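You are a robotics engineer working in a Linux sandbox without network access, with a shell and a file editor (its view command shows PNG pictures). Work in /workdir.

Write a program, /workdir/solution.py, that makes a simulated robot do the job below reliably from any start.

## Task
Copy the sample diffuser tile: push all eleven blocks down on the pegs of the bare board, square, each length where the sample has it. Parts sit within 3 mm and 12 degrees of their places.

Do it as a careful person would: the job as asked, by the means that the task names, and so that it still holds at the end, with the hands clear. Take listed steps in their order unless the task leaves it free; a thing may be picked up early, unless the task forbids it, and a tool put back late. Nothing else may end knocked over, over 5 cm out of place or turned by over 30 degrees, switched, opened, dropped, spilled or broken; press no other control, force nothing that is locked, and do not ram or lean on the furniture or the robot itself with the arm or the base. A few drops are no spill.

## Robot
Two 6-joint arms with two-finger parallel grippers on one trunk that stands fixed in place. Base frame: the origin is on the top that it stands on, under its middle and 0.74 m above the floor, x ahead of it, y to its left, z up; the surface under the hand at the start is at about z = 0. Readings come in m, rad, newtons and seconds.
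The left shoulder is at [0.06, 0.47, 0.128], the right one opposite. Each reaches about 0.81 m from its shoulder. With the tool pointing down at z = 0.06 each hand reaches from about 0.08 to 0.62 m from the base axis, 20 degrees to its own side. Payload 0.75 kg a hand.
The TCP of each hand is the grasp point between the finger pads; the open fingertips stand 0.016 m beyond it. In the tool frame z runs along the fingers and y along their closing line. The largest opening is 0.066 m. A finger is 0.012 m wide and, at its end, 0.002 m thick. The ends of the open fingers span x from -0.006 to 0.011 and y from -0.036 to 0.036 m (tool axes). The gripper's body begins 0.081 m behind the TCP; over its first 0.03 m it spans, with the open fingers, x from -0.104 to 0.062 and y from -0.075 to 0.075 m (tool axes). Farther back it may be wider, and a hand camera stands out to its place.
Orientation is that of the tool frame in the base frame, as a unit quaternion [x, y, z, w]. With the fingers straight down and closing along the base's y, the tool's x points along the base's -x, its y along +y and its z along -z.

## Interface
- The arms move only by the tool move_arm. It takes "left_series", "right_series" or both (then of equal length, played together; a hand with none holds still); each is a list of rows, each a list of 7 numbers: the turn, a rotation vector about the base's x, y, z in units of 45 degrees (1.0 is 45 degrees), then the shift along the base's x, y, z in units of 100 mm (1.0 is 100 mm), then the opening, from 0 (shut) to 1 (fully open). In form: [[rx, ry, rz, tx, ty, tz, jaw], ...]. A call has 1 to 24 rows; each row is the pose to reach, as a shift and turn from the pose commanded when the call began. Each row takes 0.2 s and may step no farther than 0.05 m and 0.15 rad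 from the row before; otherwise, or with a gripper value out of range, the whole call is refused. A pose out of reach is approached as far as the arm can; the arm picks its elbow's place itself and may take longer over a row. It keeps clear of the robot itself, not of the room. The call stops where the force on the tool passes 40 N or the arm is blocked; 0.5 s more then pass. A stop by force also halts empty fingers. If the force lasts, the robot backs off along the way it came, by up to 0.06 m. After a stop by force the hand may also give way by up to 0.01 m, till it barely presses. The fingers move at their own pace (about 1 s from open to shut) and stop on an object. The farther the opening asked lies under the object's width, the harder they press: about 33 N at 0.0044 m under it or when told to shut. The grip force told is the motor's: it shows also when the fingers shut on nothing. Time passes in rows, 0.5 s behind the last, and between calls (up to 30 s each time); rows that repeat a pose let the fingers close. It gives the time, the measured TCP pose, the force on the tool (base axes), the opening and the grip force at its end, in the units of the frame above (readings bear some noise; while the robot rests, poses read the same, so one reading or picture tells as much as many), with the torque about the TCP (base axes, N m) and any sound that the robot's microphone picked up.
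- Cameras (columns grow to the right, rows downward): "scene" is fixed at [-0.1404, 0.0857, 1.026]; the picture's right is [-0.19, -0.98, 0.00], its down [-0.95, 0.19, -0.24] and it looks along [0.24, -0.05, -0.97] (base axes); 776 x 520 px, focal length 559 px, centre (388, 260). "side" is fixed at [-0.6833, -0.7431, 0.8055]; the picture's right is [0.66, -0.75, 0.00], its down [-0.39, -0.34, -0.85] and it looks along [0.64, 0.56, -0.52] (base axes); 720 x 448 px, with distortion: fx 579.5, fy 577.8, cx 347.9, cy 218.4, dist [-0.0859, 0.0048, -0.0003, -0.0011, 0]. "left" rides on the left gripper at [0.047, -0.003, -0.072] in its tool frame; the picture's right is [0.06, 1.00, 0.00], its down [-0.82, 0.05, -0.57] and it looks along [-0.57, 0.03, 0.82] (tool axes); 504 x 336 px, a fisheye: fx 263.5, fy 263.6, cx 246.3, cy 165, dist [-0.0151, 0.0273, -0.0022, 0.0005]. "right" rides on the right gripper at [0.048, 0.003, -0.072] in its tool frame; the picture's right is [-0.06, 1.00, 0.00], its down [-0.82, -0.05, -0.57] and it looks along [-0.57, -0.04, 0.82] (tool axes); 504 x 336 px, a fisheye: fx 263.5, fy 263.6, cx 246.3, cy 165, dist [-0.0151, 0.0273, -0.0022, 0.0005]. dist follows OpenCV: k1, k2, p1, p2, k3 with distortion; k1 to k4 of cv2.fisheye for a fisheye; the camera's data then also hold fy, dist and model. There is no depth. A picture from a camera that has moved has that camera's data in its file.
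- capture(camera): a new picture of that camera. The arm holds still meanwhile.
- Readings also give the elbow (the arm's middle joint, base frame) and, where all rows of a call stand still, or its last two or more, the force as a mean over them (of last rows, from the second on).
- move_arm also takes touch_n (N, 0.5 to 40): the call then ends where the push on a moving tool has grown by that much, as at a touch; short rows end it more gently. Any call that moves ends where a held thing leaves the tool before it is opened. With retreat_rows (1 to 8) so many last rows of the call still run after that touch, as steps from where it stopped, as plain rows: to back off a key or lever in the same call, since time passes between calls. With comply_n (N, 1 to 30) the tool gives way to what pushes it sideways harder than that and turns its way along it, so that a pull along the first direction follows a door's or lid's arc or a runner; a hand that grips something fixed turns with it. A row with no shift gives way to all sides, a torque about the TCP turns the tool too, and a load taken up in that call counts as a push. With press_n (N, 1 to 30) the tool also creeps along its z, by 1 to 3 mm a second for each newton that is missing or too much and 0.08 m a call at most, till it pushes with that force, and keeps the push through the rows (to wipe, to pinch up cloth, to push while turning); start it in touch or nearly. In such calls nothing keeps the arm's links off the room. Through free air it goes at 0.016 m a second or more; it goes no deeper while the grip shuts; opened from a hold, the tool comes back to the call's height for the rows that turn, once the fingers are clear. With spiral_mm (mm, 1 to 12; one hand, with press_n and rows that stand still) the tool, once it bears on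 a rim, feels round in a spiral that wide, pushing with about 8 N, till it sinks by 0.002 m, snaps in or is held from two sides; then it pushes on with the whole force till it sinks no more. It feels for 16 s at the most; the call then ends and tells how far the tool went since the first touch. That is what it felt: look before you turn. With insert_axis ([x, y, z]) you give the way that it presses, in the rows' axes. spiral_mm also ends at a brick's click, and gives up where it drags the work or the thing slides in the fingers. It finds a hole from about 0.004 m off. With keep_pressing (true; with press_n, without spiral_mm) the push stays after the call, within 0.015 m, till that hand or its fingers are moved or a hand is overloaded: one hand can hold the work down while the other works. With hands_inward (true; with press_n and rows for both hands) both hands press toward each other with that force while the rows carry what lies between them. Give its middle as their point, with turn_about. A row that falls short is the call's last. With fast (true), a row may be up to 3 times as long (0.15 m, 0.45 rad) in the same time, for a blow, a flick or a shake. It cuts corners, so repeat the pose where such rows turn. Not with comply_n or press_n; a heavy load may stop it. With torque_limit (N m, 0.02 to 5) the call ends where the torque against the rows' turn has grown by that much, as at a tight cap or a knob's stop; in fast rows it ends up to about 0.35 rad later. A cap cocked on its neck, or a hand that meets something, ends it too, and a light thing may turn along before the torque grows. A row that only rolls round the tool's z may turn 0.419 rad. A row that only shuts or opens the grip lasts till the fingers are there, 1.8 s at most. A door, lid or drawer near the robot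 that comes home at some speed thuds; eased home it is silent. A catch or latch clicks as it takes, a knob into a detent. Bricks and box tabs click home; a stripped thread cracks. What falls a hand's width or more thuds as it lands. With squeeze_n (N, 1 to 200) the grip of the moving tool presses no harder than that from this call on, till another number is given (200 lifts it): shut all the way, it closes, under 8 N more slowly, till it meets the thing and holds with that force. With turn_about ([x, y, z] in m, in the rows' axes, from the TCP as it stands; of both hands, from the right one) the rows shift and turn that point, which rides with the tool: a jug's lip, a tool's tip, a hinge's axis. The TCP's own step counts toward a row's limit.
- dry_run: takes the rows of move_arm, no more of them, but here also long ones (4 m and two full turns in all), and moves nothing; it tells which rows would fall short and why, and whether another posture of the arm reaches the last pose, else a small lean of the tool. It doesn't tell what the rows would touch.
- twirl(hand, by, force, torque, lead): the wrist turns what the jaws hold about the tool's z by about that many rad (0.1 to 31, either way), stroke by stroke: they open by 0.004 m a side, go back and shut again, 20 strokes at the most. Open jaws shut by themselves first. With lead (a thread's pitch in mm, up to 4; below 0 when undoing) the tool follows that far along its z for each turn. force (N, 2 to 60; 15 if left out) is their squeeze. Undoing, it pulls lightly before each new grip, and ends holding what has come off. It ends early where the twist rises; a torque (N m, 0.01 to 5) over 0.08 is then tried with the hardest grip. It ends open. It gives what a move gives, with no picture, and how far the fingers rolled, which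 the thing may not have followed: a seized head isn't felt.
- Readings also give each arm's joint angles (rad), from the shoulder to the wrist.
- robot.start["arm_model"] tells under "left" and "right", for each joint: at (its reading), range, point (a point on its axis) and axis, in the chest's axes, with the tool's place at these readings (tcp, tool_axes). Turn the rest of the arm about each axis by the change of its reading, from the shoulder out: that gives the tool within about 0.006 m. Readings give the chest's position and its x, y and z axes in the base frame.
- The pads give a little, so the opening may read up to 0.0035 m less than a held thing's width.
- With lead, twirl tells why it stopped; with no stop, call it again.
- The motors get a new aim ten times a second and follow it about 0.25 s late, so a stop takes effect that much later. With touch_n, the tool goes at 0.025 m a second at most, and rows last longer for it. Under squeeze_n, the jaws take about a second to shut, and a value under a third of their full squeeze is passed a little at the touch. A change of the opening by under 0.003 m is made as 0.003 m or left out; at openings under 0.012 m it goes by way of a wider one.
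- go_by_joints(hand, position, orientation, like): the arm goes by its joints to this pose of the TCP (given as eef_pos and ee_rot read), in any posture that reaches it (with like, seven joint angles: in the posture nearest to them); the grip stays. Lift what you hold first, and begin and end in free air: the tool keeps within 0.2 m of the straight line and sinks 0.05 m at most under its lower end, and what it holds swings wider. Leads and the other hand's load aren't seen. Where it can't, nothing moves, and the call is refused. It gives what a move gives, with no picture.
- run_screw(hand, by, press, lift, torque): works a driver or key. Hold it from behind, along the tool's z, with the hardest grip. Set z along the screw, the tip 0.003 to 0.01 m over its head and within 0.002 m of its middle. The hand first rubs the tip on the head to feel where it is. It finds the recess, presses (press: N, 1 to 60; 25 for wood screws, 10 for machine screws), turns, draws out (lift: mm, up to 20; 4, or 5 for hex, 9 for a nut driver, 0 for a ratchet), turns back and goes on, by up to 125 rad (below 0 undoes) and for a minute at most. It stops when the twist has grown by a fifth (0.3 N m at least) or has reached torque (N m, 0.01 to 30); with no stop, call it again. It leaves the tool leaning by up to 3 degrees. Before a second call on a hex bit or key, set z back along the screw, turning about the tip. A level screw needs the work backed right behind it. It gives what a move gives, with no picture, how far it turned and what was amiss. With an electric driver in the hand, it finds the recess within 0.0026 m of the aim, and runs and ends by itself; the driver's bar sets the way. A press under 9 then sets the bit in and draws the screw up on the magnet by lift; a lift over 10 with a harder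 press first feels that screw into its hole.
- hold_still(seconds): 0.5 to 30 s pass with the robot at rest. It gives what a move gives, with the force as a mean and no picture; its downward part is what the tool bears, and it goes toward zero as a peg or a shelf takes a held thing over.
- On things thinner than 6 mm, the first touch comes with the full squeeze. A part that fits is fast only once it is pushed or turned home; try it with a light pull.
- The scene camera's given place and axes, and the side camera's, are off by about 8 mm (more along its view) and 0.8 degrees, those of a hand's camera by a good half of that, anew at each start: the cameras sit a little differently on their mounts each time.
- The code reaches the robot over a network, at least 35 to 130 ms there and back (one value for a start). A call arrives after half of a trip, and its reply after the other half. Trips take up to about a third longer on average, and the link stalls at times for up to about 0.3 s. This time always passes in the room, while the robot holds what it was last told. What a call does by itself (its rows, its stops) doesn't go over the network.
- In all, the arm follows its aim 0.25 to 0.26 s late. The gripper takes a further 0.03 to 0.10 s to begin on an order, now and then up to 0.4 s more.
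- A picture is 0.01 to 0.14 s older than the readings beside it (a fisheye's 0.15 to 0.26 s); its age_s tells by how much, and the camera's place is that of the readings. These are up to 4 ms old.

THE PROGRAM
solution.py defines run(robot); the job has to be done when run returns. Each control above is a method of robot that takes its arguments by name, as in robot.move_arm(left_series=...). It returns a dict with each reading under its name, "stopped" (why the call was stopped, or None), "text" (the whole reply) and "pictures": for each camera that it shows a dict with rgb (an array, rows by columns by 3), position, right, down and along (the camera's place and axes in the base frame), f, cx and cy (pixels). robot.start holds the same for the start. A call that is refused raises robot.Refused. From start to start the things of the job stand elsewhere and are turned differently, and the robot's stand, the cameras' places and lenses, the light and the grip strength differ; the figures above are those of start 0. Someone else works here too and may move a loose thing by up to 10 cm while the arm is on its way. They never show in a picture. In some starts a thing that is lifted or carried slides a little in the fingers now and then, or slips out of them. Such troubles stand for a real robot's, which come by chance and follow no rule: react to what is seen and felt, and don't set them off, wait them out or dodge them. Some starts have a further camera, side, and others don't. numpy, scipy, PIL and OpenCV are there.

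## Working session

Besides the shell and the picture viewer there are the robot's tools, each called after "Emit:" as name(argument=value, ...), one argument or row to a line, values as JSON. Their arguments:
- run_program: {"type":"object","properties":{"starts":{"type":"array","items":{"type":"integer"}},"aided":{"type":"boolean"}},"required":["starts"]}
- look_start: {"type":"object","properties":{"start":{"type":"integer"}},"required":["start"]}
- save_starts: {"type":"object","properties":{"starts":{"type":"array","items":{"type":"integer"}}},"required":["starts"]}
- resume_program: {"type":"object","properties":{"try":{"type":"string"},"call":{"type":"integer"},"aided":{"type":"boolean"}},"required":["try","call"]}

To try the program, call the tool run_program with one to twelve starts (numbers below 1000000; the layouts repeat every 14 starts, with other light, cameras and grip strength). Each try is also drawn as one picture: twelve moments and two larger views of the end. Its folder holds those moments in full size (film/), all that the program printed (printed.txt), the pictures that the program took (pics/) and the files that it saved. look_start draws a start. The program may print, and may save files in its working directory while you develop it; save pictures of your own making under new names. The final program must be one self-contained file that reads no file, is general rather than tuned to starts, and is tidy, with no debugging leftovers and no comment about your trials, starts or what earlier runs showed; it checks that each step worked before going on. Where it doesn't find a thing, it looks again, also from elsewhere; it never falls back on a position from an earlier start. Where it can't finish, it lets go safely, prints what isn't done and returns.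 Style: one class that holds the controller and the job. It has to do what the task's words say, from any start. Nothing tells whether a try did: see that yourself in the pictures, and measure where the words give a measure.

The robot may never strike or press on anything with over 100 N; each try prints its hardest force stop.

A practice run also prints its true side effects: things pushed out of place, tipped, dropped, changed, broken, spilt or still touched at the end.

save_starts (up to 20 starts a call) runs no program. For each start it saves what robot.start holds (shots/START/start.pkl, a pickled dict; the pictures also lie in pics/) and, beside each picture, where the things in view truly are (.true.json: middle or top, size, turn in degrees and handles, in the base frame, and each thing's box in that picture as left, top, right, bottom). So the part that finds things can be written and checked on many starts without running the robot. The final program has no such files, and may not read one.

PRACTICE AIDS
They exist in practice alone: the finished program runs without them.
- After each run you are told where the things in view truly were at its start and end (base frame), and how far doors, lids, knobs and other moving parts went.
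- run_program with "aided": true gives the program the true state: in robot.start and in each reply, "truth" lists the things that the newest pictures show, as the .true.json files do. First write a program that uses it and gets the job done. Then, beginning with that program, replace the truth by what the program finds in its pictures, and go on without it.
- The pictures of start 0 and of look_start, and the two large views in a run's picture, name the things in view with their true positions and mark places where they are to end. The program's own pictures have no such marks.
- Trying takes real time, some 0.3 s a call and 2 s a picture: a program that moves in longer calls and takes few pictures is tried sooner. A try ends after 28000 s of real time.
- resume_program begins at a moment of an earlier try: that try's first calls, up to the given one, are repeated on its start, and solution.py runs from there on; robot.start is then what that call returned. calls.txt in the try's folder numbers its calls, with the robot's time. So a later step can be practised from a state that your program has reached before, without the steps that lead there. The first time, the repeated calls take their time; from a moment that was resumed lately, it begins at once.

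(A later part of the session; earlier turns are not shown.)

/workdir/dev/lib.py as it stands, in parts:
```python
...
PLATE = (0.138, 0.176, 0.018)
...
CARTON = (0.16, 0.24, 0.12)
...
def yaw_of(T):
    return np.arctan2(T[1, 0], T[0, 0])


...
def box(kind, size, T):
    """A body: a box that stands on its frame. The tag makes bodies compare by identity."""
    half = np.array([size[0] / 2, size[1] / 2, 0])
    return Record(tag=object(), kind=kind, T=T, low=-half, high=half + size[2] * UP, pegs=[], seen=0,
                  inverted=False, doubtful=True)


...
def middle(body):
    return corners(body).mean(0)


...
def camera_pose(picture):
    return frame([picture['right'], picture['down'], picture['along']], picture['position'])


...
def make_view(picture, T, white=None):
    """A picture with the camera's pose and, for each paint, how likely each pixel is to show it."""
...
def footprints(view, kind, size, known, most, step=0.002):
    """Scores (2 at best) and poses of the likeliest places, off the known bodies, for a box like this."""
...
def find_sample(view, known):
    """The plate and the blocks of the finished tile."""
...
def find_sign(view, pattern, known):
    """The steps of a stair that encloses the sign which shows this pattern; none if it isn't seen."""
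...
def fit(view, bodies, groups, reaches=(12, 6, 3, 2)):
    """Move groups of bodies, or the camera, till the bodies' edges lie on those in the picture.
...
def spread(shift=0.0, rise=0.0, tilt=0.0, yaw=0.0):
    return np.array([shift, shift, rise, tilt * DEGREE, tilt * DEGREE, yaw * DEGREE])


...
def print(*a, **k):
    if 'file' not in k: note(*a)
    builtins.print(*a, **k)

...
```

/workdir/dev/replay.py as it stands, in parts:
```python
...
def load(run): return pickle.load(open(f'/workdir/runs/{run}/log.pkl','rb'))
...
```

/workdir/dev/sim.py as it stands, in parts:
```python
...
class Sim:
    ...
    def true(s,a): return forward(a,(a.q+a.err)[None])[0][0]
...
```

```bash
cd /workdir; cat shots/33/pics/000_scene.true.json | python3 -c "
import json,sys
d=json.load(sys.stdin)
for t in (d if isinstance(d,list) else d.get('things',d)): print(t)
"; head -20 runs/025_start33/trace.txt | cut -c1-260; ls runs/025_start33 | head -30; cat dev/t22.py | head -40
```

```text
{'name': 'pegged diffuser board', 'centre': [0.153, -0.06, 0.015], 'size': [0.176, 0.138, 0.03], 'yaw': -97.0, 'tilt': 0, 'foot_top_z': [0.0, 0.03], 'box': [348, 204, 450, 312]}
{'name': 'medium diffuser block', 'centre': [-0.034, 0.119, 0.028], 'size': [0.036, 0.036, 0.055], 'yaw': -67.0, 'tilt': 0, 'foot_top_z': [0.0, 0.055], 'box': [255, 226, 285, 255]}
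{'name': 'short diffuser block', 'centre': [0.127, -0.304, 0.015], 'size': [0.036, 0.036, 0.03], 'yaw': -67.0, 'tilt': 0, 'foot_top_z': [0.0, 0.03], 'box': [449, 350, 476, 376]}
{'name': 'long diffuser block', 'centre': [0.117, -0.229, 0.04], 'size': [0.036, 0.036, 0.08], 'yaw': -103.0, 'tilt': 0, 'foot_top_z': [0.0, 0.08], 'box': [423, 323, 451, 349]}
{'name': 'short diffuser block', 'centre': [0.162, 0.234, 0.015], 'size': [0.036, 0.036, 0.03], 'yaw': -83.0, 'tilt': 0, 'foot_top_z': [0.0, 0.03], 'box': [305, 130, 330, 157]}
{'name': 'short diffuser block', 'centre': [0.227, -0.275, 0.015], 'size': [0.036, 0.036, 0.03], 'yaw': -109.0, 'tilt': 0, 'foot_top_z': [0.0, 0.03], 'box': [480, 309, 506, 332]}
{'name': 'extra long diffuser block', 'centre': [0.141, 0.131, 0.053], 'size': [0.036, 0.036, 0.105], 'yaw': -100.0, 'tilt': 0, 'foot_top_z': [0.0, 0.105], 'box': [322, 162, 350, 200]}
{'name': 'long diffuser block', 'centre': [0.252, 0.178, 0.04], 'size': [0.036, 0.036, 0.08], 'yaw': -43.0, 'tilt': 0, 'foot_top_z': [0.0, 0.08], 'box': [357, 117, 378, 151]}
{'name': 'long diffuser block', 'centre': [0.0, -0.146, 0.04], 'size': [0.036, 0.036, 0.08], 'yaw': -118.0, 'tilt': 0, 'foot_top_z': [0.0, 0.08], 'box': [351, 327, 373, 349]}
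{'name': 'short diffuser block', 'centre': [0.114, 0.317, 0.015], 'size': [0.036, 0.036, 0.03], 'yaw': -120.0, 'tilt': 0, 'foot_top_z': [0.0, 0.03], 'box': [265, 114, 286, 137]}
{'name': 'extra long diffuser block', 'centre': [0.273, -0.193, 0.053], 'size': [0.036, 0.036, 0.105], 'yaw': -127.0, 'tilt': 0, 'foot_top_z': [0.0, 0.105], 'box': [475, 259, 505, 284]}
{'name': 'medium diffuser block', 'centre': [0.187, -0.214, 0.028], 'size': [0.036, 0.036, 0.055], 'yaw': -100.0, 'tilt': 0, 'foot_top_z': [0.0, 0.055], 'box': [446, 295, 474, 320]}
{'name': 'sample sign', 'centre': [0.456, -0.253, 0.107], 'size': [0.22, 0.153, 0.213], 'yaw': -79.0, 'tilt': 0, 'foot_top_z': [0.0, 0.213], 'box': [508, 164, 688, 308]}
{'name': 'sample diffuser tile', 'centre': [0.428, 0.094, 0.062], 'size': [0.176, 0.138, 0.123], 'yaw': -56.0, 'tilt': 0, 'foot_top_z': [0.0, 0.123], 'box': [409, 68, 508, 168]}
{'name': 'offcuts carton', 'centre': [0.5, 0.408, 0.06], 'size': [0.24, 0.16, 0.12], 'yaw': -86.0, 'tilt': 0, 'foot_top_z': [0.0, 0.12], 'box': [373, 11, 460, 58]}
5 stock [('br', 256, -185, 53), ('br', 119, 141, 53), ('be', 209, -268, 15), ('or', 169, -207, 28), ('be', 109, -298, 15), ('be', 138, 246, 15), ('te', -21, -141, 40), ('or', -59, 128, 28), ('te', 98, -224, 40), ('be', 89, 330, 15), ('te', 230, 190, 40), ('be'
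7 l m 0.96/513 b0.97 E [-26.3   4.6   0.1  -0.8   0.2  -1.5]  F [-1.  6. -1.] 0.5s
10 r m 0.96/489 b0.97 E [-16.4  -0.5   3.2  -3.1  -0.6   2.2]  F [-1. -2. -1.] 0.2s
pattern te be br or be br - te or be te be scenery 16 mounts [array([-0.1 , -5.91, -1.04]), array([-1.45,  0.41, -1.98])]
== move left beige [441.68 314.19] cell 1 cost 2.2 pitch 0 2.2s
13 STOPPED stopped in row 12 (left hand): the force on the tool passed its limit at 40 N (the readings are from after the stop); the commanded pose is now the measured one
Trouble: the left arm was stopped on its way
17 stock [('br', 274, -186, 52), ('br', 137, 138, 53), ('be', 228, -269, 15), ('or', 188, -209, 27), ('be', 129, -299, 15), ('be', 156, 242, 15), ('te', -2, -143, 40), ('or', -40, 124, 27), ('te', 117, -225, 40), ('be', 107, 326, 15), ('te', 248, 187, 40), ('b
== move left beige [156.04 242.08] cell 1 cost 2.6 pitch 0 1.9s
20 l m 0.99/274 b0.00 E [-5.6  1.9  0.5 -1.3 -0.7 -1.7] pick err [-3.22  0.72 69.7  -0.15 -0.87 -0.94] seen 1.00 hole -0.00 F [ 1. -1.  2.] 0.1s
22 l m 0.99/300 b0.00 E [-5.3  2.3  0.4 -1.7 -0.7 -1.7] pick err [ 0.9   0.42 28.87 -0.46 -0.16 -0.01] seen 1.00 hole -0.01 F [ 0. -0.  1.] 0.1s
24 l m 0.98/343 b0.00 E [-5.9  2.8  0.1 -1.7 -0.6 -1.6] pick err [ 0.56  0.43 -1.12 -0.34  0.03  0.06] seen 0.99 hole -0.01 F [ 0. -0.  1.] 0.1s
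25 gripped 0.0355 26.7
28 l m 0.93/367 b0.95 E [-2.1  7.9 -1.6  0.2 -0.8 -1.4] off [0.76 8.53] z 28.5 tilt 2.6 yaw -0.6 | held 0.90 foot [ 0.99  0.22 24.15] F [-1.  5. -1.] 0.2s
    steer -0.0 -0.0 z 15.0
30 l m 0.94/365 b0.95 E [-2.4  7.5 -1.1  0.1 -0.8 -1.4] off [ 0.04 -0.13] z 15.8 tilt 1.4 yaw 0.0 | held 0.93 foot [ 1.04  0.2  24.16] F [-1.  5. -1.] 0.1s
    steer -0.0 -0.0 z 7.0
32 l m 0.94/369 b0.94 E [-2.7  7.6 -0.8  0.1 -0.9 -1.4] off [ 0.63 -2.43] z 11.8 tilt 1.0 yaw 0.1 | held 0.92 foot [ 1.15  0.14 23.94] F [ 1. -1. 11.] 0.1s
    steer -0.0 -0.0 z 15.0
34 l m 0.93/385 b0.95 E [-3.2  7.6 -0.9  0.1 -0.9 -1.5] off [0.31 0.56] z 11.5 tilt 0.6 yaw 0.3 | held 0.91 foot [ 1.12  0.15 23.96] F [ 0. -4. -0.] 0.1s
calls.txt
f007.jpg
f010.jpg
f020.jpg
f022.jpg
f024.jpg
f028.jpg
f030.jpg
f032.jpg
f034.jpg
f036.jpg
f038.jpg
f040.jpg
f044.jpg
f047.jpg
f053.jpg
f055.jpg
f057.jpg
f060.jpg
f062.jpg
f064.jpg
f066.jpg
f068.jpg
f072.jpg
f075.jpg
f077.jpg
f079.jpg
f082.jpg
f084.jpg
f086.jpg
from lib import *
import json
# offline: the planner on the true layouts
PAT='teal beige brown orange beige brown - teal orange beige teal beige'.split()
class Fake:
    Refused=Exception
    def __init__(s,st): s.start=st
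    def dry_run(s,**k): return {'text':'every row is in reach'}
def world(s):
    st=pickle.load(open(f'../shots/{s}/start.pkl','rb'))
    tr={(x['name'],round(x['centre'][0]+.0004,2),round(x['centre'][1]+.0004,2)):x for k in range(s%14,54,14) for n in ('scene','side') if __import__('os').path.exists(f'../shots/{k}/pics/000_{n}.true.json') for x in json.load(open(f'../shots/{k}/pics/000_{n}.true.json'))['things']}
    j=TileBuilder(Fake(st));B=true_bodies(tr.values());j.board=B[0];j.loose=B[1:]
    j.board.pegs=[c for c in range(12) if c!=6];j.pattern={c:PAT[c] for c in j.board.pegs}
    for t in tr.values():
        T=on_table(*t['centre'][:2],np.radians(t['yaw']+90))
        if 'tile' in t['name']: j.scenery+=[box('beige',PLATE,T)]+[block(k if k!='-' else 'beige',T@pose(c)) for k,c in zip(PAT,CELLS)]
        if 'sign' in t['name']: j.scenery+=[box('card',(d,SIGN_WIDTH,h),T@pose((x,0,0))) for x,d,h in SIGN_STEPS]
        if 'carton' in t['name']: j.scenery+=[box('card',CARTON,T)]
    for a in j.arms: a.q=a.aim=inverse(a,(pose(REST*(1,a.side,1))@DOWN)[None])[0][0]
    return j
if __name__=='__main__':
  for s in range(14):
    j=world(s);out=[];t=time.time()
    try:
        while len(j.seated)<11:
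            m=j.next_move();c=m.cell;r=room(m.arm,m.block.T@m.hold,gripper_points(OPENING));j.loose.remove(m.block);m.block.T=m.target;j.seated[c]=m.block;j.board.pegs.remove(c)
            out.append('%s%s%d/%.1f'%(m.arm.name[0],m.block.kind[:2],np.degrees(np.arctan2(np.dot(m.hold[:3,0],UP)*-1,-m.hold[2,2])).round(),m.cost)+('(%d)'%(1e3*r) if r<.03 else ''))
    except RuntimeError as e: out.append(str(e))
    builtins.print(s,len(j.loose),' '.join(out),'%.1f'%(time.time()-t))
```

```bash
cd /workdir; cat > dev/t40.py <<'E'
import json,glob,numpy as np
for s in range(28):
    d=json.load(open(f'/workdir/shots/{s}/pics/000_scene.true.json'))
    d=d if isinstance(d,list) else d.get('things',d)
    print(s,[(t['name'][:14],np.round(t['centre'][:2],3).tolist(),round(t['yaw']),np.round(t['size'],3).tolist() if s==0 else '') for t in d if 'block' not in t['name']])
E
python3 dev/t40.py
```

```text
0 [('pegged diffuse', [0.162, -0.006], -65, [0.176, 0.138, 0.03]), ('sample diffuse', [0.391, -0.04], -83, [0.176, 0.138, 0.123]), ('sample sign', [0.441, -0.312], -100, [0.22, 0.153, 0.213]), ('offcuts carton', [0.5, 0.408], -86, [0.24, 0.16, 0.12])]
1 [('pegged diffuse', [0.159, -0.03], -79, ''), ('sample diffuse', [0.402, 0.076], -82, ''), ('sample sign', [0.395, -0.314], -57, ''), ('offcuts carton', [0.5, 0.408], -86, '')]
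2 [('pegged diffuse', [0.158, 0.051], -74, ''), ('sample sign', [0.49, -0.141], -103, ''), ('sample diffuse', [0.377, 0.121], -101, ''), ('offcuts carton', [0.5, 0.458], -86, '')]
3 [('pegged diffuse', [0.159, -0.049], -114, ''), ('sample diffuse', [0.4, 0.008], -126, ''), ('offcuts carton', [0.5, 0.408], -86, ''), ('sample sign', [0.393, -0.321], -109, '')]
4 [('pegged diffuse', [0.165, -0.069], -96, ''), ('sample diffuse', [0.362, 0.056], -81, ''), ('sample sign', [0.49, -0.238], -61, ''), ('offcuts carton', [0.5, 0.408], -86, '')]
5 [('pegged diffuse', [0.153, -0.06], -97, ''), ('sample diffuse', [0.428, 0.094], -56, ''), ('offcuts carton', [0.5, 0.408], -86, ''), ('sample sign', [0.456, -0.253], -79, '')]
6 [('pegged diffuse', [0.156, -0.073], -75, ''), ('sample diffuse', [0.407, 0.076], -54, ''), ('sample sign', [0.402, -0.324], -88, ''), ('offcuts carton', [0.5, 0.408], -86, '')]
7 [('pegged diffuse', [0.175, -0.04], -102, ''), ('sample diffuse', [0.417, 0.072], -58, ''), ('sample sign', [0.453, -0.326], -99, ''), ('offcuts carton', [0.5, 0.408], -86, '')]
8 [('pegged diffuse', [0.151, -0.057], -81, ''), ('sample diffuse', [0.425, 0.0], -68, ''), ('sample sign', [0.346, -0.262], -92, ''), ('offcuts carton', [0.5, 0.408], -86, '')]
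9 [('pegged diffuse', [0.174, -0.034], -77, ''), ('sample diffuse', [0.386, 0.011], -65, ''), ('sample sign', [0.484, -0.237], -90, ''), ('offcuts carton', [0.5, 0.408], -86, '')]
10 [('pegged diffuse', [0.167, -0.049], -93, ''), ('sample diffuse', [0.342, -0.032], -88, ''), ('sample sign', [0.4, -0.275], -103, ''), ('offcuts carton', [0.5, 0.408], -86, '')]
11 [('pegged diffuse', [0.178, -0.035], -63, ''), ('sample diffuse', [0.422, 0.076], -69, ''), ('sample sign', [0.393, -0.313], -128, ''), ('offcuts carton', [0.5, 0.408], -86, '')]
12 [('pegged diffuse', [0.149, -0.01], -103, ''), ('sample diffuse', [0.446, 0.011], -60, ''), ('sample sign', [0.41, -0.275], -92, ''), ('offcuts carton', [0.5, 0.408], -86, '')]
13 [('pegged diffuse', [0.169, 0.008], -107, ''), ('sample diffuse', [0.368, 0.039], -107, ''), ('sample sign', [0.411, -0.281], -65, ''), ('offcuts carton', [0.5, 0.458], -86, '')]
14 [('pegged diffuse', [0.162, -0.006], -65, ''), ('sample diffuse', [0.391, -0.04], -83, ''), ('sample sign', [0.441, -0.312], -100, ''), ('offcuts carton', [0.5, 0.408], -86, '')]
15 [('pegged diffuse', [0.159, -0.03], -79, ''), ('sample diffuse', [0.402, 0.076], -82, ''), ('sample sign', [0.395, -0.314], -57, ''), ('offcuts carton', [0.5, 0.408], -86, '')]
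16 [('pegged diffuse', [0.158, 0.051], -74, ''), ('offcuts carton', [0.5, 0.458], -86, ''), ('sample sign', [0.49, -0.141], -103, ''), ('sample diffuse', [0.377, 0.121], -101, '')]
17 [('pegged diffuse', [0.159, -0.049], -114, ''), ('sample diffuse', [0.4, 0.008], -126, ''), ('offcuts carton', [0.5, 0.408], -86, ''), ('sample sign', [0.393, -0.321], -109, '')]
18 [('pegged diffuse', [0.165, -0.069], -96, ''), ('sample diffuse', [0.362, 0.056], -81, ''), ('sample sign', [0.49, -0.238], -61, ''), ('offcuts carton', [0.5, 0.408], -86, '')]
19 [('pegged diffuse', [0.153, -0.06], -97, ''), ('sample sign', [0.456, -0.253], -79, ''), ('sample diffuse', [0.428, 0.094], -56, ''), ('offcuts carton', [0.5, 0.408], -86, '')]
20 [('pegged diffuse', [0.156, -0.073], -75, ''), ('sample sign', [0.402, -0.324], -88, ''), ('sample diffuse', [0.407, 0.076], -54, ''), ('offcuts carton', [0.5, 0.408], -86, '')]
21 [('pegged diffuse', [0.175, -0.04], -102, ''), ('sample diffuse', [0.417, 0.072], -58, ''), ('sample sign', [0.453, -0.326], -99, ''), ('offcuts carton', [0.5, 0.408], -86, '')]
22 [('pegged diffuse', [0.151, -0.057], -81, ''), ('sample diffuse', [0.425, 0.0], -68, ''), ('sample sign', [0.346, -0.262], -92, ''), ('offcuts carton', [0.5, 0.408], -86, '')]
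23 [('pegged diffuse', [0.174, -0.034], -77, ''), ('sample diffuse', [0.386, 0.011], -65, ''), ('sample sign', [0.484, -0.237], -90, ''), ('offcuts carton', [0.5, 0.408], -86, '')]
24 [('pegged diffuse', [0.167, -0.049], -93, ''), ('sample diffuse', [0.342, -0.032], -88, ''), ('sample sign', [0.4, -0.275], -103, ''), ('offcuts carton', [0.5, 0.408], -86, '')]
25 [('pegged diffuse', [0.178, -0.035], -63, ''), ('offcuts carton', [0.5, 0.408], -86, ''), ('sample diffuse', [0.422, 0.076], -69, ''), ('sample sign', [0.393, -0.313], -128, '')]
26 [('pegged diffuse', [0.149, -0.01], -103, ''), ('sample diffuse', [0.446, 0.011], -60, ''), ('sample sign', [0.41, -0.275], -92, ''), ('offcuts carton', [0.5, 0.408], -86, '')]
27 [('pegged diffuse', [0.169, 0.008], -107, ''), ('sample diffuse', [0.368, 0.039], -107, ''), ('offcuts carton', [0.5, 0.458], -86, ''), ('sample sign', [0.411, -0.281], -65, '')]
```

View /workdir/runs/025_start33/s005.jpg

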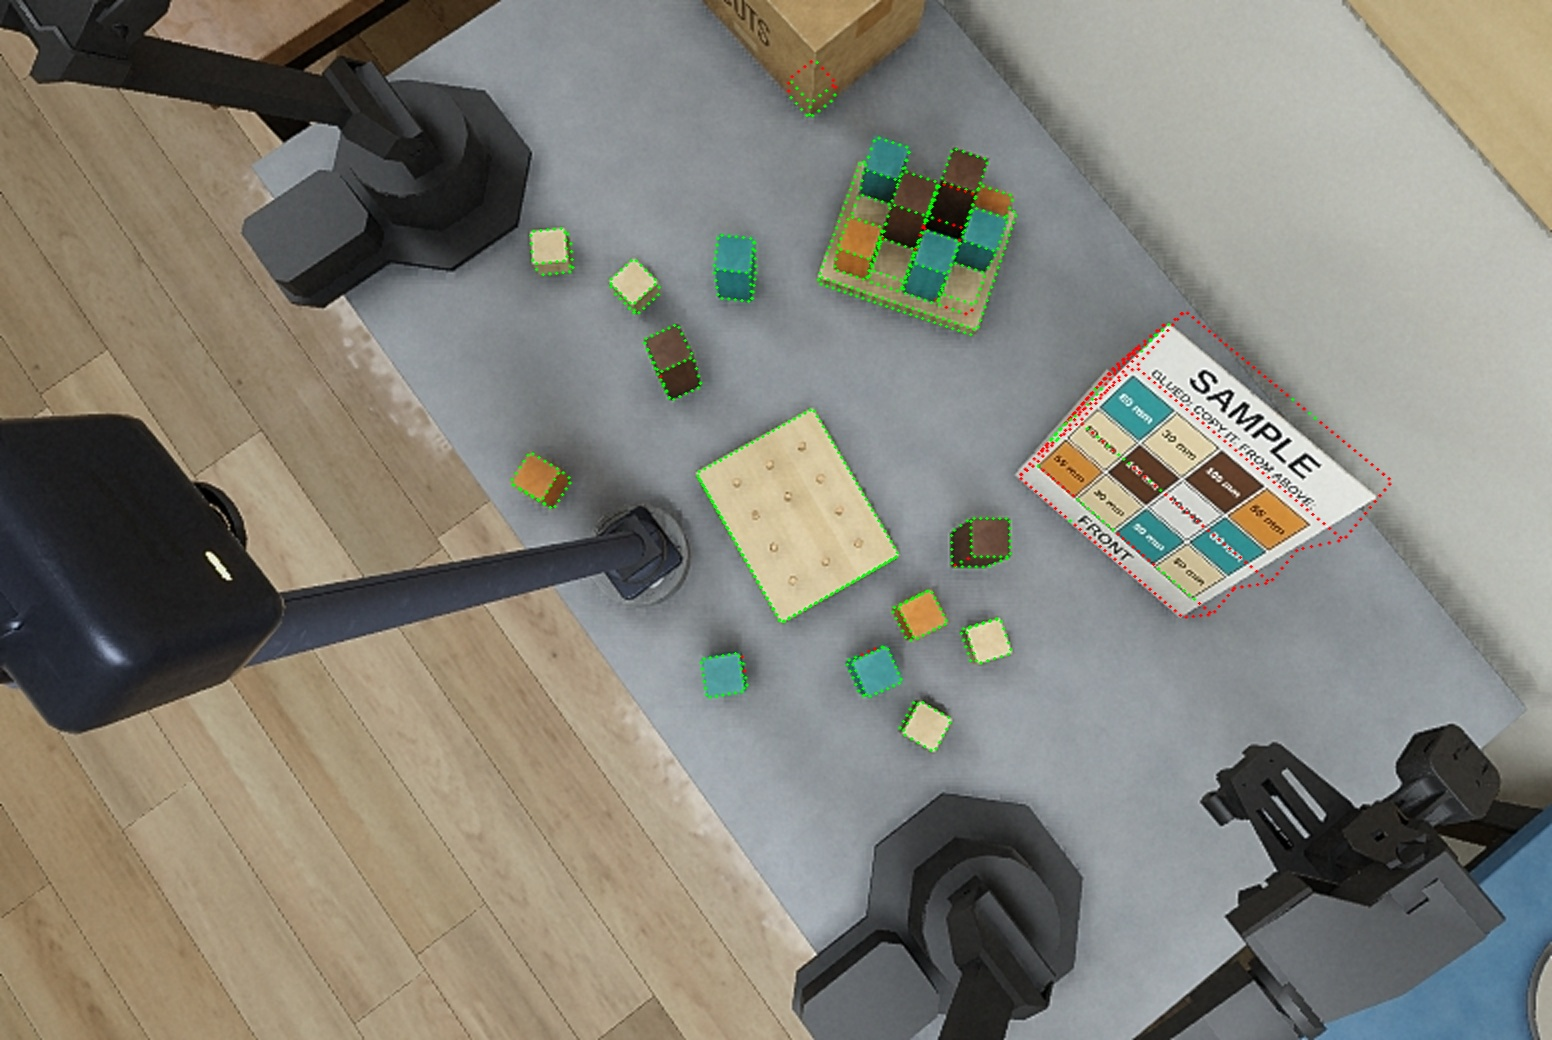

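```bash
cd /workdir; grep -n "^pattern\|^Trouble\|STOPPED" runs/025_*/trace.txt | cut -c1-170; head -8 runs/025_start22/trace.txt | cut -c1-330
```

```text
runs/025_start20/trace.txt:4:pattern te be br or be br - te or be te be scenery 16 mounts [array([  0.48,  -1.42, -10.72]), array([ 2.46, -3.06,  0.25])]
runs/025_start20/trace.txt:27:Trouble: the beige block is not as it was
runs/025_start22/trace.txt:4:pattern te be br or be br - te or be te be scenery 16 mounts [array([-1.23, -2.23, -2.11]), array([-7.22,  4.29,  6.6 ])]
runs/025_start22/trace.txt:26:Trouble: the beige block is not as it was
runs/025_start24/trace.txt:4:pattern te be br or be br - te or be te be scenery 17 mounts [array([-1.26,  5.69, -0.52]), array([-1.07, -0.27, -6.99])]
runs/025_start26/trace.txt:4:pattern te be br or be br - te or be te be scenery 17 mounts [array([-9.  ,  0.23,  2.73]), array([-1.77,  0.99, -3.15])]
runs/025_start26/trace.txt:64:80 STOPPED stopped in row 7 (left hand): the held thing left the tool; the commanded pose is now the measured one
runs/025_start26/trace.txt:66:Trouble: the block slipped out of the hand
runs/025_start27/trace.txt:4:pattern te be br or be br - te or be te be scenery 17 mounts [array([-5.73, -0.46, -5.47]), array([ 3.94, -4.27, -5.24])]
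runs/025_start28/trace.txt:4:pattern te be br or be br - te or be te be scenery 17 mounts [array([-5.78,  1.96, -0.84]), array([-0.38, -0.82, -4.09])]
runs/025_start28/trace.txt:88:133 STOPPED stopped in row 5 (right hand): the held thing left the tool; the commanded pose is now the measured one
runs/025_start28/trace.txt:89:Trouble: the block slipped out of the hand
runs/025_start29/trace.txt:4:pattern te be br or be br - te or be te be scenery 17 mounts [array([  2.57,  -0.66, -12.59]), array([-7.95,  1.22,  2.67])]
runs/025_start30/trace.txt:4:pattern te be br or be br - te or be te be scenery 17 mounts [array([ 0.04, -2.51, -2.19]), array([ 0.37, -4.79, -6.91])]
runs/025_start30/trace.txt:62:Trouble: the left arm was stopped on its way
runs/025_start31/trace.txt:4:pattern te be br or be br - te or be te be scenery 17 mounts [array([ 2.15, -1.54, -4.05]), array([-5.05, -1.19,  5.7 ])]
runs/025_start31/trace.txt:8:Trouble: the beige block is not as it was
runs/025_start31/trace.txt:39:56 STOPPED stopped in row 7 (left hand): the held thing left the tool; the commanded pose is now the measured one
runs/025_start31/trace.txt:41:Trouble: the block slipped out of the hand
runs/025_start33/trace.txt:4:pattern te be br or be br - te or be te be scenery 16 mounts [array([-0.1 , -5.91, -1.04]), array([-1.45,  0.41, -1.98])]
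runs/025_start33/trace.txt:6:13 STOPPED stopped in row 12 (left hand): the force on the tool passed its limit at 40 N (the readings are from after the stop); the commande
runs/025_start33/trace.txt:7:Trouble: the left arm was stopped on its way
runs/025_start33/trace.txt:32:Trouble: the beige block is not as it was
runs/025_start35/trace.txt:4:pattern te be br or be br - te or be te be scenery 17 mounts [array([  2.28,   4.15, -10.92]), array([-4.7 , -0.78, -0.39])]
runs/025_start39/trace.txt:4:pattern te be br or be br - te or be te be scenery 17 mounts [array([-12.08,   6.05,   6.54]), array([ 2.36, -4.67, -4.52])]
runs/025_start39/trace.txt:43:69 STOPPED stopped in row 6 (left hand): the held thing left the tool; the commanded pose is now the measured one
runs/025_start39/trace.txt:44:Trouble: the block slipped out of the hand
runs/025_start39/trace.txt:50:Trouble: the beige block is not as it was
runs/025_start39/trace.txt:77:Trouble: the beige block is not as it was
runs/025_start39/trace.txt:97:Trouble: the hand does not get round the beige block
runs/025_start39/trace.txt:102:Trouble: the beige block is not as it was
runs/025_start39/trace.txt:201:Trouble: the orange block is the wrong way round
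runs/025_start39/trace.txt:249:Trouble: the block has shifted in the fingers
runs/025_start39/trace.txt:261:404 STOPPED stopped in row 8 (right hand): the held thing left the tool; the commanded pose is now the measured one
runs/025_start39/trace.txt:262:Trouble: the block slipped out of the hand
runs/025_start39/trace.txt:276:Trouble: the orange block is the wrong way round
5 stock [('br', 117, 92, 52), ('te', 270, 61, 40), ('be', 9, -318, 15), ('be', 197, 258, 15), ('te', 96, -228, 40), ('te', 30, -125, 40), ('be', 133, 223, 15), ('or', 15, 110, 27), ('or', 192, -193, 27), ('br', 189, -257, 52), ('be', 185, -324, 15), ('be', 441, 300, 15)]
7 l m 0.96/761 b0.96 E [-2.1  6.5  6.5  0.9  1.8  2. ]  F [ 0.  5. -2.] 0.2s
10 r m 0.95/608 b0.96 E [-3.4  1.1  3.5 -0.8  0.3 -3.4]  F [-0. -4. -1.] 0.2s
pattern te be br or be br - te or be te be scenery 16 mounts [array([-1.23, -2.23, -2.11]), array([-7.22,  4.29,  6.6 ])]
== move left beige [202.54 259.14] cell 1 cost 2.2 pitch 0 2.1s
14 l m 0.84/211 b0.00 E [-0.6  2.1  2.8  0.1  1.6  2.9] pick err [-0.41  5.5  60.61  0.92  0.31 -3.22] seen 0.99 hole -0.00 F [ 1. -0.  1.] 0.2s
16 l m 0.91/193 b0.00 E [-0.7  0.6  2.5  0.1  2.   2.7] pick err [ 1.81 -1.57 30.02  0.12  0.28 -0.28] seen 0.99 hole -0.01 F [ 0. -0.  1.] 0.1s
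18 l m 0.88/239 b0.00 E [-0.7  0.9  2.1  0.3  2.   2.6] pick err [-0.82 -1.63  0.89  0.15  0.37  0.01] seen 1.00 hole 0.00 F [ 1. -0.  1.] 0.1s
```

```bash
cd /workdir/dev; cat > t41.py <<'E'
from replay import *
import json
def overview_of(run):
    D=load(run)
    for name,kw,rep in D['log'][1:]:
        if name=='capture' and kw['camera']=='scene': return D['log'][0][2],rep
def cases():
    out={}
    for p in sorted(glob.glob('/workdir/runs/02[0-9]*')):
        try: st,rep=overview_of(os.path.basename(p))
        except Exception as e: continue
        out[int(p.split('start')[-1])]=(rep['pictures']['scene'],rep.get('truth') or st.get('truth'))
    for s in range(54):
        if os.path.exists(f'../shots/{s}/start.pkl'):
            st=pickle.load(open(f'../shots/{s}/start.pkl','rb'))
            out[s+1000]=(st['pictures']['scene'],json.load(open(f'../shots/{s}/pics/000_scene.true.json'))['things'])
    return out
if __name__=='__main__':
    C=cases(); pickle.dump(C,open('../tmp/cases.pkl','wb'))
    builtins.print(len(C),sorted(C))
E
python3 t41.py; cat > t42.py <<'E'
from replay import *
C=pickle.load(open('../tmp/cases.pkl','rb'))
def one(s):
    pic,tr=C[s]
    v=make_view(pic,camera_pose(pic))
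    score,T=footprints(v,'beige',PLATE,[],1,0.003)[0]
    board=box('beige',PLATE,T); fit(v,[board],[([board],middle(board),spread(0.005,yaw=5))])
    tile=find_sample(v,[board]); sc=tile+find_sign(v,[b.kind for b in tile[1:]],[board]+tile)
    r=footprints(v,'card',CARTON,[board]+sc,2,0.005)
    t=[t for t in tr or [] if 'carton' in t['name']]
    return s,len(sc),[(round(float(a),2),(T[:2,3]*1e3).round().tolist(),round(yaw_of(T)*57.3)) for a,T in r],t and (t[0]['centre'][1],t[0].get('box'))
from multiprocessing import Pool
cv2.setNumThreads(1)
with Pool(2) as p:
    for r in p.map(one,sorted(C)): builtins.print(*r)
E
time python3 t42.py
```

```text
82 [0, 1, 2, 3, 4, 5, 6, 7, 8, 9, 10, 13, 14, 18, 20, 22, 23, 24, 25, 26, 27, 28, 29, 30, 31, 33, 35, 39, 1000, 1001, 1002, 1003, 1004, 1005, 1006, 1007, 1008, 1009, 1010, 1011, 1012, 1013, 1014, 1015, 1016, 1017, 1018, 1019, 1020, 1021, 1022, 1023, 1024, 1025, 1026, 1027, 1028, 1029, 1030, 1031, 1032, 1033, 1034, 1035, 1036, 1037, 1038, 1039, 1040, 1041, 1042, 1043, 1044, 1045, 1046, 1047, 1048, 1049, 1050, 1051, 1052, 1053]
0 16 [(1.32, [500.0, 395.0], 3), (0.43, [490.0, 520.0], 7)] (0.408, None)
1 16 [(1.01, [490.0, 390.0], 7), (0.17, [-90.0, 25.0], 86)] (0.408, None)
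2 16 [(1.08, [485.0, 450.0], 7), (0.19, [495.0, 325.0], 3)] (0.458, None)
3 16 [(1.18, [495.0, 395.0], 7), (0.21, [505.0, 270.0], 3)] (0.408, None)
4 16 [(1.41, [495.0, 395.0], 3), (0.37, [490.0, 520.0], 0)] (0.408, None)
5 16 [(1.47, [475.0, 410.0], 3), (0.3, [465.0, 535.0], 7)] (0.408, None)
6 16 [(1.47, [485.0, 405.0], 3), (0.27, [475.0, 530.0], 3)] (0.408, None)
7 16 [(0.97, [485.0, 395.0], 3), (0.3, [475.0, 520.0], 3)] (0.408, None)
8 16 [(1.28, [475.0, 410.0], 3), (0.49, [470.0, 535.0], 0)] (0.408, None)
9 16 [(1.0, [485.0, 385.0], 3), (0.25, [475.0, 510.0], 3)] (0.408, None)
10 16 [(1.28, [495.0, 405.0], 7), (0.27, [505.0, 280.0], 3)] (0.408, None)
13 16 [(0.89, [500.0, 440.0], 0), (0.24, [-90.0, 45.0], -83)] (0.458, None)
14 16 [(1.53, [520.0, 410.0], 3), (0.37, [510.0, 535.0], 3)] (0.408, None)
18 16 [(0.78, [495.0, 415.0], 7), (0.17, [50.0, -30.0], 79)] (0.408, None)
20 16 [(0.51, [485.0, 405.0], 3), (0.09, [500.0, 530.0], -15)] (0.408, None)
22 16 [(0.22, [-85.0, 50.0], -86), (0.22, [265.0, -15.0], -79)] (0.408, None)
23 16 [(1.52, [495.0, 370.0], 3), (0.6, [490.0, 495.0], 3)] (0.408, None)
24 16 [(1.44, [485.0, 405.0], 3), (0.29, [465.0, 530.0], 11)] (0.408, None)
25 16 [(1.23, [500.0, 395.0], 3), (0.27, [505.0, 545.0], -72)] (0.408, None)
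26 16 [(1.29, [490.0, 400.0], 3), (0.26, [480.0, 525.0], 3)] (0.408, None)
27 16 [(1.03, [490.0, 435.0], 3), (0.2, [495.0, 310.0], 3)] (0.458, None)
28 16 [(1.62, [495.0, 390.0], 3), (0.47, [485.0, 515.0], 3)] (0.408, None)
29 16 [(1.16, [495.0, 400.0], 7), (0.27, [520.0, 525.0], 90)] (0.408, None)
30 16 [(1.14, [510.0, 435.0], 3), (0.24, [515.0, 310.0], 3)] (0.458, None)
31 16 [(1.08, [525.0, 410.0], 3), (0.27, [500.0, 545.0], 82)] (0.408, None)
33 16 [(0.45, [470.0, 415.0], 3), (0.08, [425.0, 545.0], 50)] (0.408, None)
35 16 [(1.2, [495.0, 405.0], 3), (0.27, [520.0, 530.0], 90)] (0.408, None)
39 16 [(1.41, [510.0, 425.0], 3), (0.38, [470.0, 545.0], 21)] (0.408, None)
1000 16 [(0.27, [500.0, 425.0], 0), (0.24, [450.0, 545.0], 39)] (0.408, [82, 36, 243, 154])
1001 16 [(0.34, [540.0, 425.0], 43), (0.15, [50.0, 400.0], -51)] (0.408, [0, 281, 126, 471])
1002 16 [(1.04, [485.0, 450.0], 7), (0.19, [495.0, 325.0], 3)] (0.458, [171, 0, 327, 112])
1003 16 [(0.83, [495.0, 410.0], 11), (0.16, [480.0, 535.0], 7)] (0.408, [0, 197, 154, 366])
1004 16 [(0.33, [495.0, 405.0], 0), (0.26, [505.0, 545.0], -4)] (0.408, [2, 62, 176, 185])
1005 13 [(0.4, [475.0, 415.0], 0), (0.18, [450.0, 545.0], 21)] (0.408, [28, 207, 195, 318])
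1006 16 [(0.37, [400.0, 410.0], -51), (0.24, [475.0, 520.0], 7)] (0.408, [0, 235, 159, 387])
1007 16 [(0.28, [530.0, 360.0], -86), (0.04, [-90.0, -30.0], 82)] (0.408, [130, 0, 291, 98])
1008 16 [(0.38, [470.0, 410.0], 3), (0.19, [15.0, -60.0], -83)] (0.408, [73, 10, 231, 127])
1009 16 [(0.14, [-75.0, -545.0], 28), (0.14, [540.0, 345.0], -68)] (0.408, [189, 0, 341, 102])
1010 16 [(0.61, [500.0, 410.0], 3), (0.35, [570.0, 515.0], -54)] (0.408, [0, 257, 167, 428])
1011 16 [(0.97, [505.0, 380.0], 7), (0.16, [545.0, 260.0], 28)] (0.408, [373, 0, 511, 125])
1012 16 [(1.13, [510.0, 425.0], 7), (0.3, [470.0, 545.0], 18)] (0.408, [0, 274, 141, 454])
1013 16 [(0.29, [500.0, 510.0], 64), (0.23, [-90.0, 40.0], -83)] (0.458, [32, 434, 142, 520])
1014 16 [(1.1, [525.0, 420.0], 7), (0.25, [500.0, 545.0], 14)] (0.408, [17, 264, 146, 421])
1015 16 [(0.35, [480.0, 470.0], 43), (0.15, [-90.0, 305.0], -33)] (0.408, [0, 210, 130, 392])
1016 16 [(1.12, [495.0, 445.0], 3), (0.24, [500.0, 320.0], 3)] (0.458, [160, 60, 273, 165])
1017 13 [(0.7, [505.0, 425.0], 3), (0.35, [545.0, 545.0], -25)] (0.408, [117, 357, 230, 481])
1018 16 [(0.17, [50.0, -30.0], 79), (0.09, [-90.0, 480.0], -25)] (0.408, [0, 105, 104, 250])
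1019 16 [(0.21, [525.0, 360.0], -90), (-0.03, [-90.0, -185.0], -11)] (0.408, [116, 7, 272, 126])
1020 16 [(0.16, [485.0, 425.0], 3), (0.1, [30.0, 520.0], -7)] (0.408, [202, 0, 333, 66])
1021 16 [(0.12, [555.0, 490.0], 36), (0.12, [-90.0, 100.0], 50)] (0.408, [0, 99, 122, 243])
1022 16 [(0.19, [-85.0, 50.0], -86), (0.17, [265.0, -10.0], -76)] (0.408, None)
1023 16 [(0.56, [500.0, 375.0], 3), (0.3, [485.0, 530.0], 46)] (0.408, [142, 24, 274, 122])
1024 16 [(0.62, [490.0, 405.0], 3), (0.46, [530.0, 525.0], -47)] (0.408, [0, 159, 168, 320])
1025 16 [(1.0, [495.0, 390.0], 7), (0.2, [280.0, 10.0], -65)] (0.408, [170, 26, 305, 128])
1026 13 [(0.18, [505.0, 405.0], -4), (0.17, [460.0, 545.0], 75)] (0.408, [28, 152, 204, 301])
1027 16 [(0.78, [500.0, 445.0], 11), (0.14, [420.0, 545.0], 3)] (0.458, [17, 233, 189, 375])
1028 16 [(0.24, [-10.0, 545.0], 79), (0.2, [480.0, 545.0], 11)] (0.408, [125, 80, 265, 179])
1029 16 [(0.36, [510.0, 380.0], 3), (0.2, [505.0, 505.0], 0)] (0.408, [0, 161, 152, 301])
1030 16 [(1.07, [510.0, 430.0], 3), (0.22, [515.0, 305.0], 3)] (0.458, [180, 4, 312, 118])
1031 16 [(0.55, [540.0, 430.0], 7), (0.22, [-90.0, 50.0], 82)] (0.408, [54, 32, 229, 175])
1032 16 [(0.16, [500.0, 395.0], 3), (0.15, [-90.0, -10.0], -40)] (0.408, [159, 0, 305, 59])
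1033 16 [(0.08, [455.0, 420.0], -15), (0.05, [405.0, 535.0], 39)] (0.408, [373, 11, 460, 58])
1034 16 [(0.11, [-90.0, 80.0], -54), (0.1, [530.0, 355.0], -86)] (0.408, [67, 0, 227, 97])
1035 13 [(0.5, [500.0, 380.0], 0), (0.34, [495.0, 505.0], 3)] (0.408, [0, 32, 167, 190])
1036 16 [(0.14, [-60.0, -550.0], 54), (0.09, [455.0, 545.0], 54)] (0.408, [391, 2, 502, 67])
1037 16 [(0.21, [495.0, 385.0], 3), (0.17, [-70.0, -235.0], 0)] (0.408, [155, 0, 300, 80])
1038 16 [(0.14, [570.0, -510.0], -54), (0.11, [-45.0, -445.0], 46)] (0.408, [343, 0, 449, 55])
1039 16 [(0.33, [510.0, 430.0], -4), (0.09, [535.0, -430.0], -40)] (0.408, [0, 172, 180, 297])
1040 16 [(0.15, [515.0, 385.0], -83), (0.12, [60.0, 510.0], -51)] (0.408, [29, 283, 128, 439])
1041 16 [(0.34, [485.0, 460.0], 3), (0.15, [140.0, 490.0], -68)] (0.458, [0, 366, 139, 520])
1042 16 [(0.2, [-90.0, 465.0], 54), (0.18, [-90.0, 55.0], 90)] (0.408, None)
1043 16 [(0.71, [535.0, 490.0], 90), (0.58, [505.0, 365.0], -4)] (0.408, [103, 87, 244, 186])
1044 16 [(1.11, [495.0, 460.0], 7), (0.19, [510.0, 335.0], 7)] (0.458, [109, 0, 262, 111])
1045 16 [(0.26, [-90.0, 60.0], 79), (0.1, [480.0, -550.0], -29)] (0.408, [2, 97, 176, 249])
1046 16 [(0.74, [485.0, 395.0], 7), (0.33, [475.0, 520.0], 3)] (0.408, [0, 4, 167, 128])
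1047 16 [(0.91, [510.0, 395.0], 7), (0.29, [-90.0, 45.0], -79)] (0.408, [23, 364, 164, 520])
1048 16 [(0.11, [-40.0, -545.0], 46), (0.08, [-20.0, 535.0], 0)] []
1049 16 [(0.21, [-85.0, 115.0], 54), (0.17, [-90.0, -65.0], -83)] (0.408, [191, 11, 276, 59])
1050 16 [(0.29, [545.0, 545.0], -47), (0.09, [-90.0, 90.0], 57)] (0.408, [62, 81, 225, 197])
1051 13 [(0.19, [510.0, 405.0], 3), (0.06, [550.0, 525.0], -90)] (0.408, [136, 0, 298, 85])
1052 16 [(0.74, [505.0, 380.0], 28), (0.33, [-90.0, 75.0], 79)] (0.408, [100, 402, 229, 520])
1053 13 [(0.4, [480.0, 395.0], 0), (0.12, [540.0, -550.0], -22)] (0.408, [35, 81, 225, 212])
real	2m13.947s
user	3m59.675s
sys	0m1.004s
```

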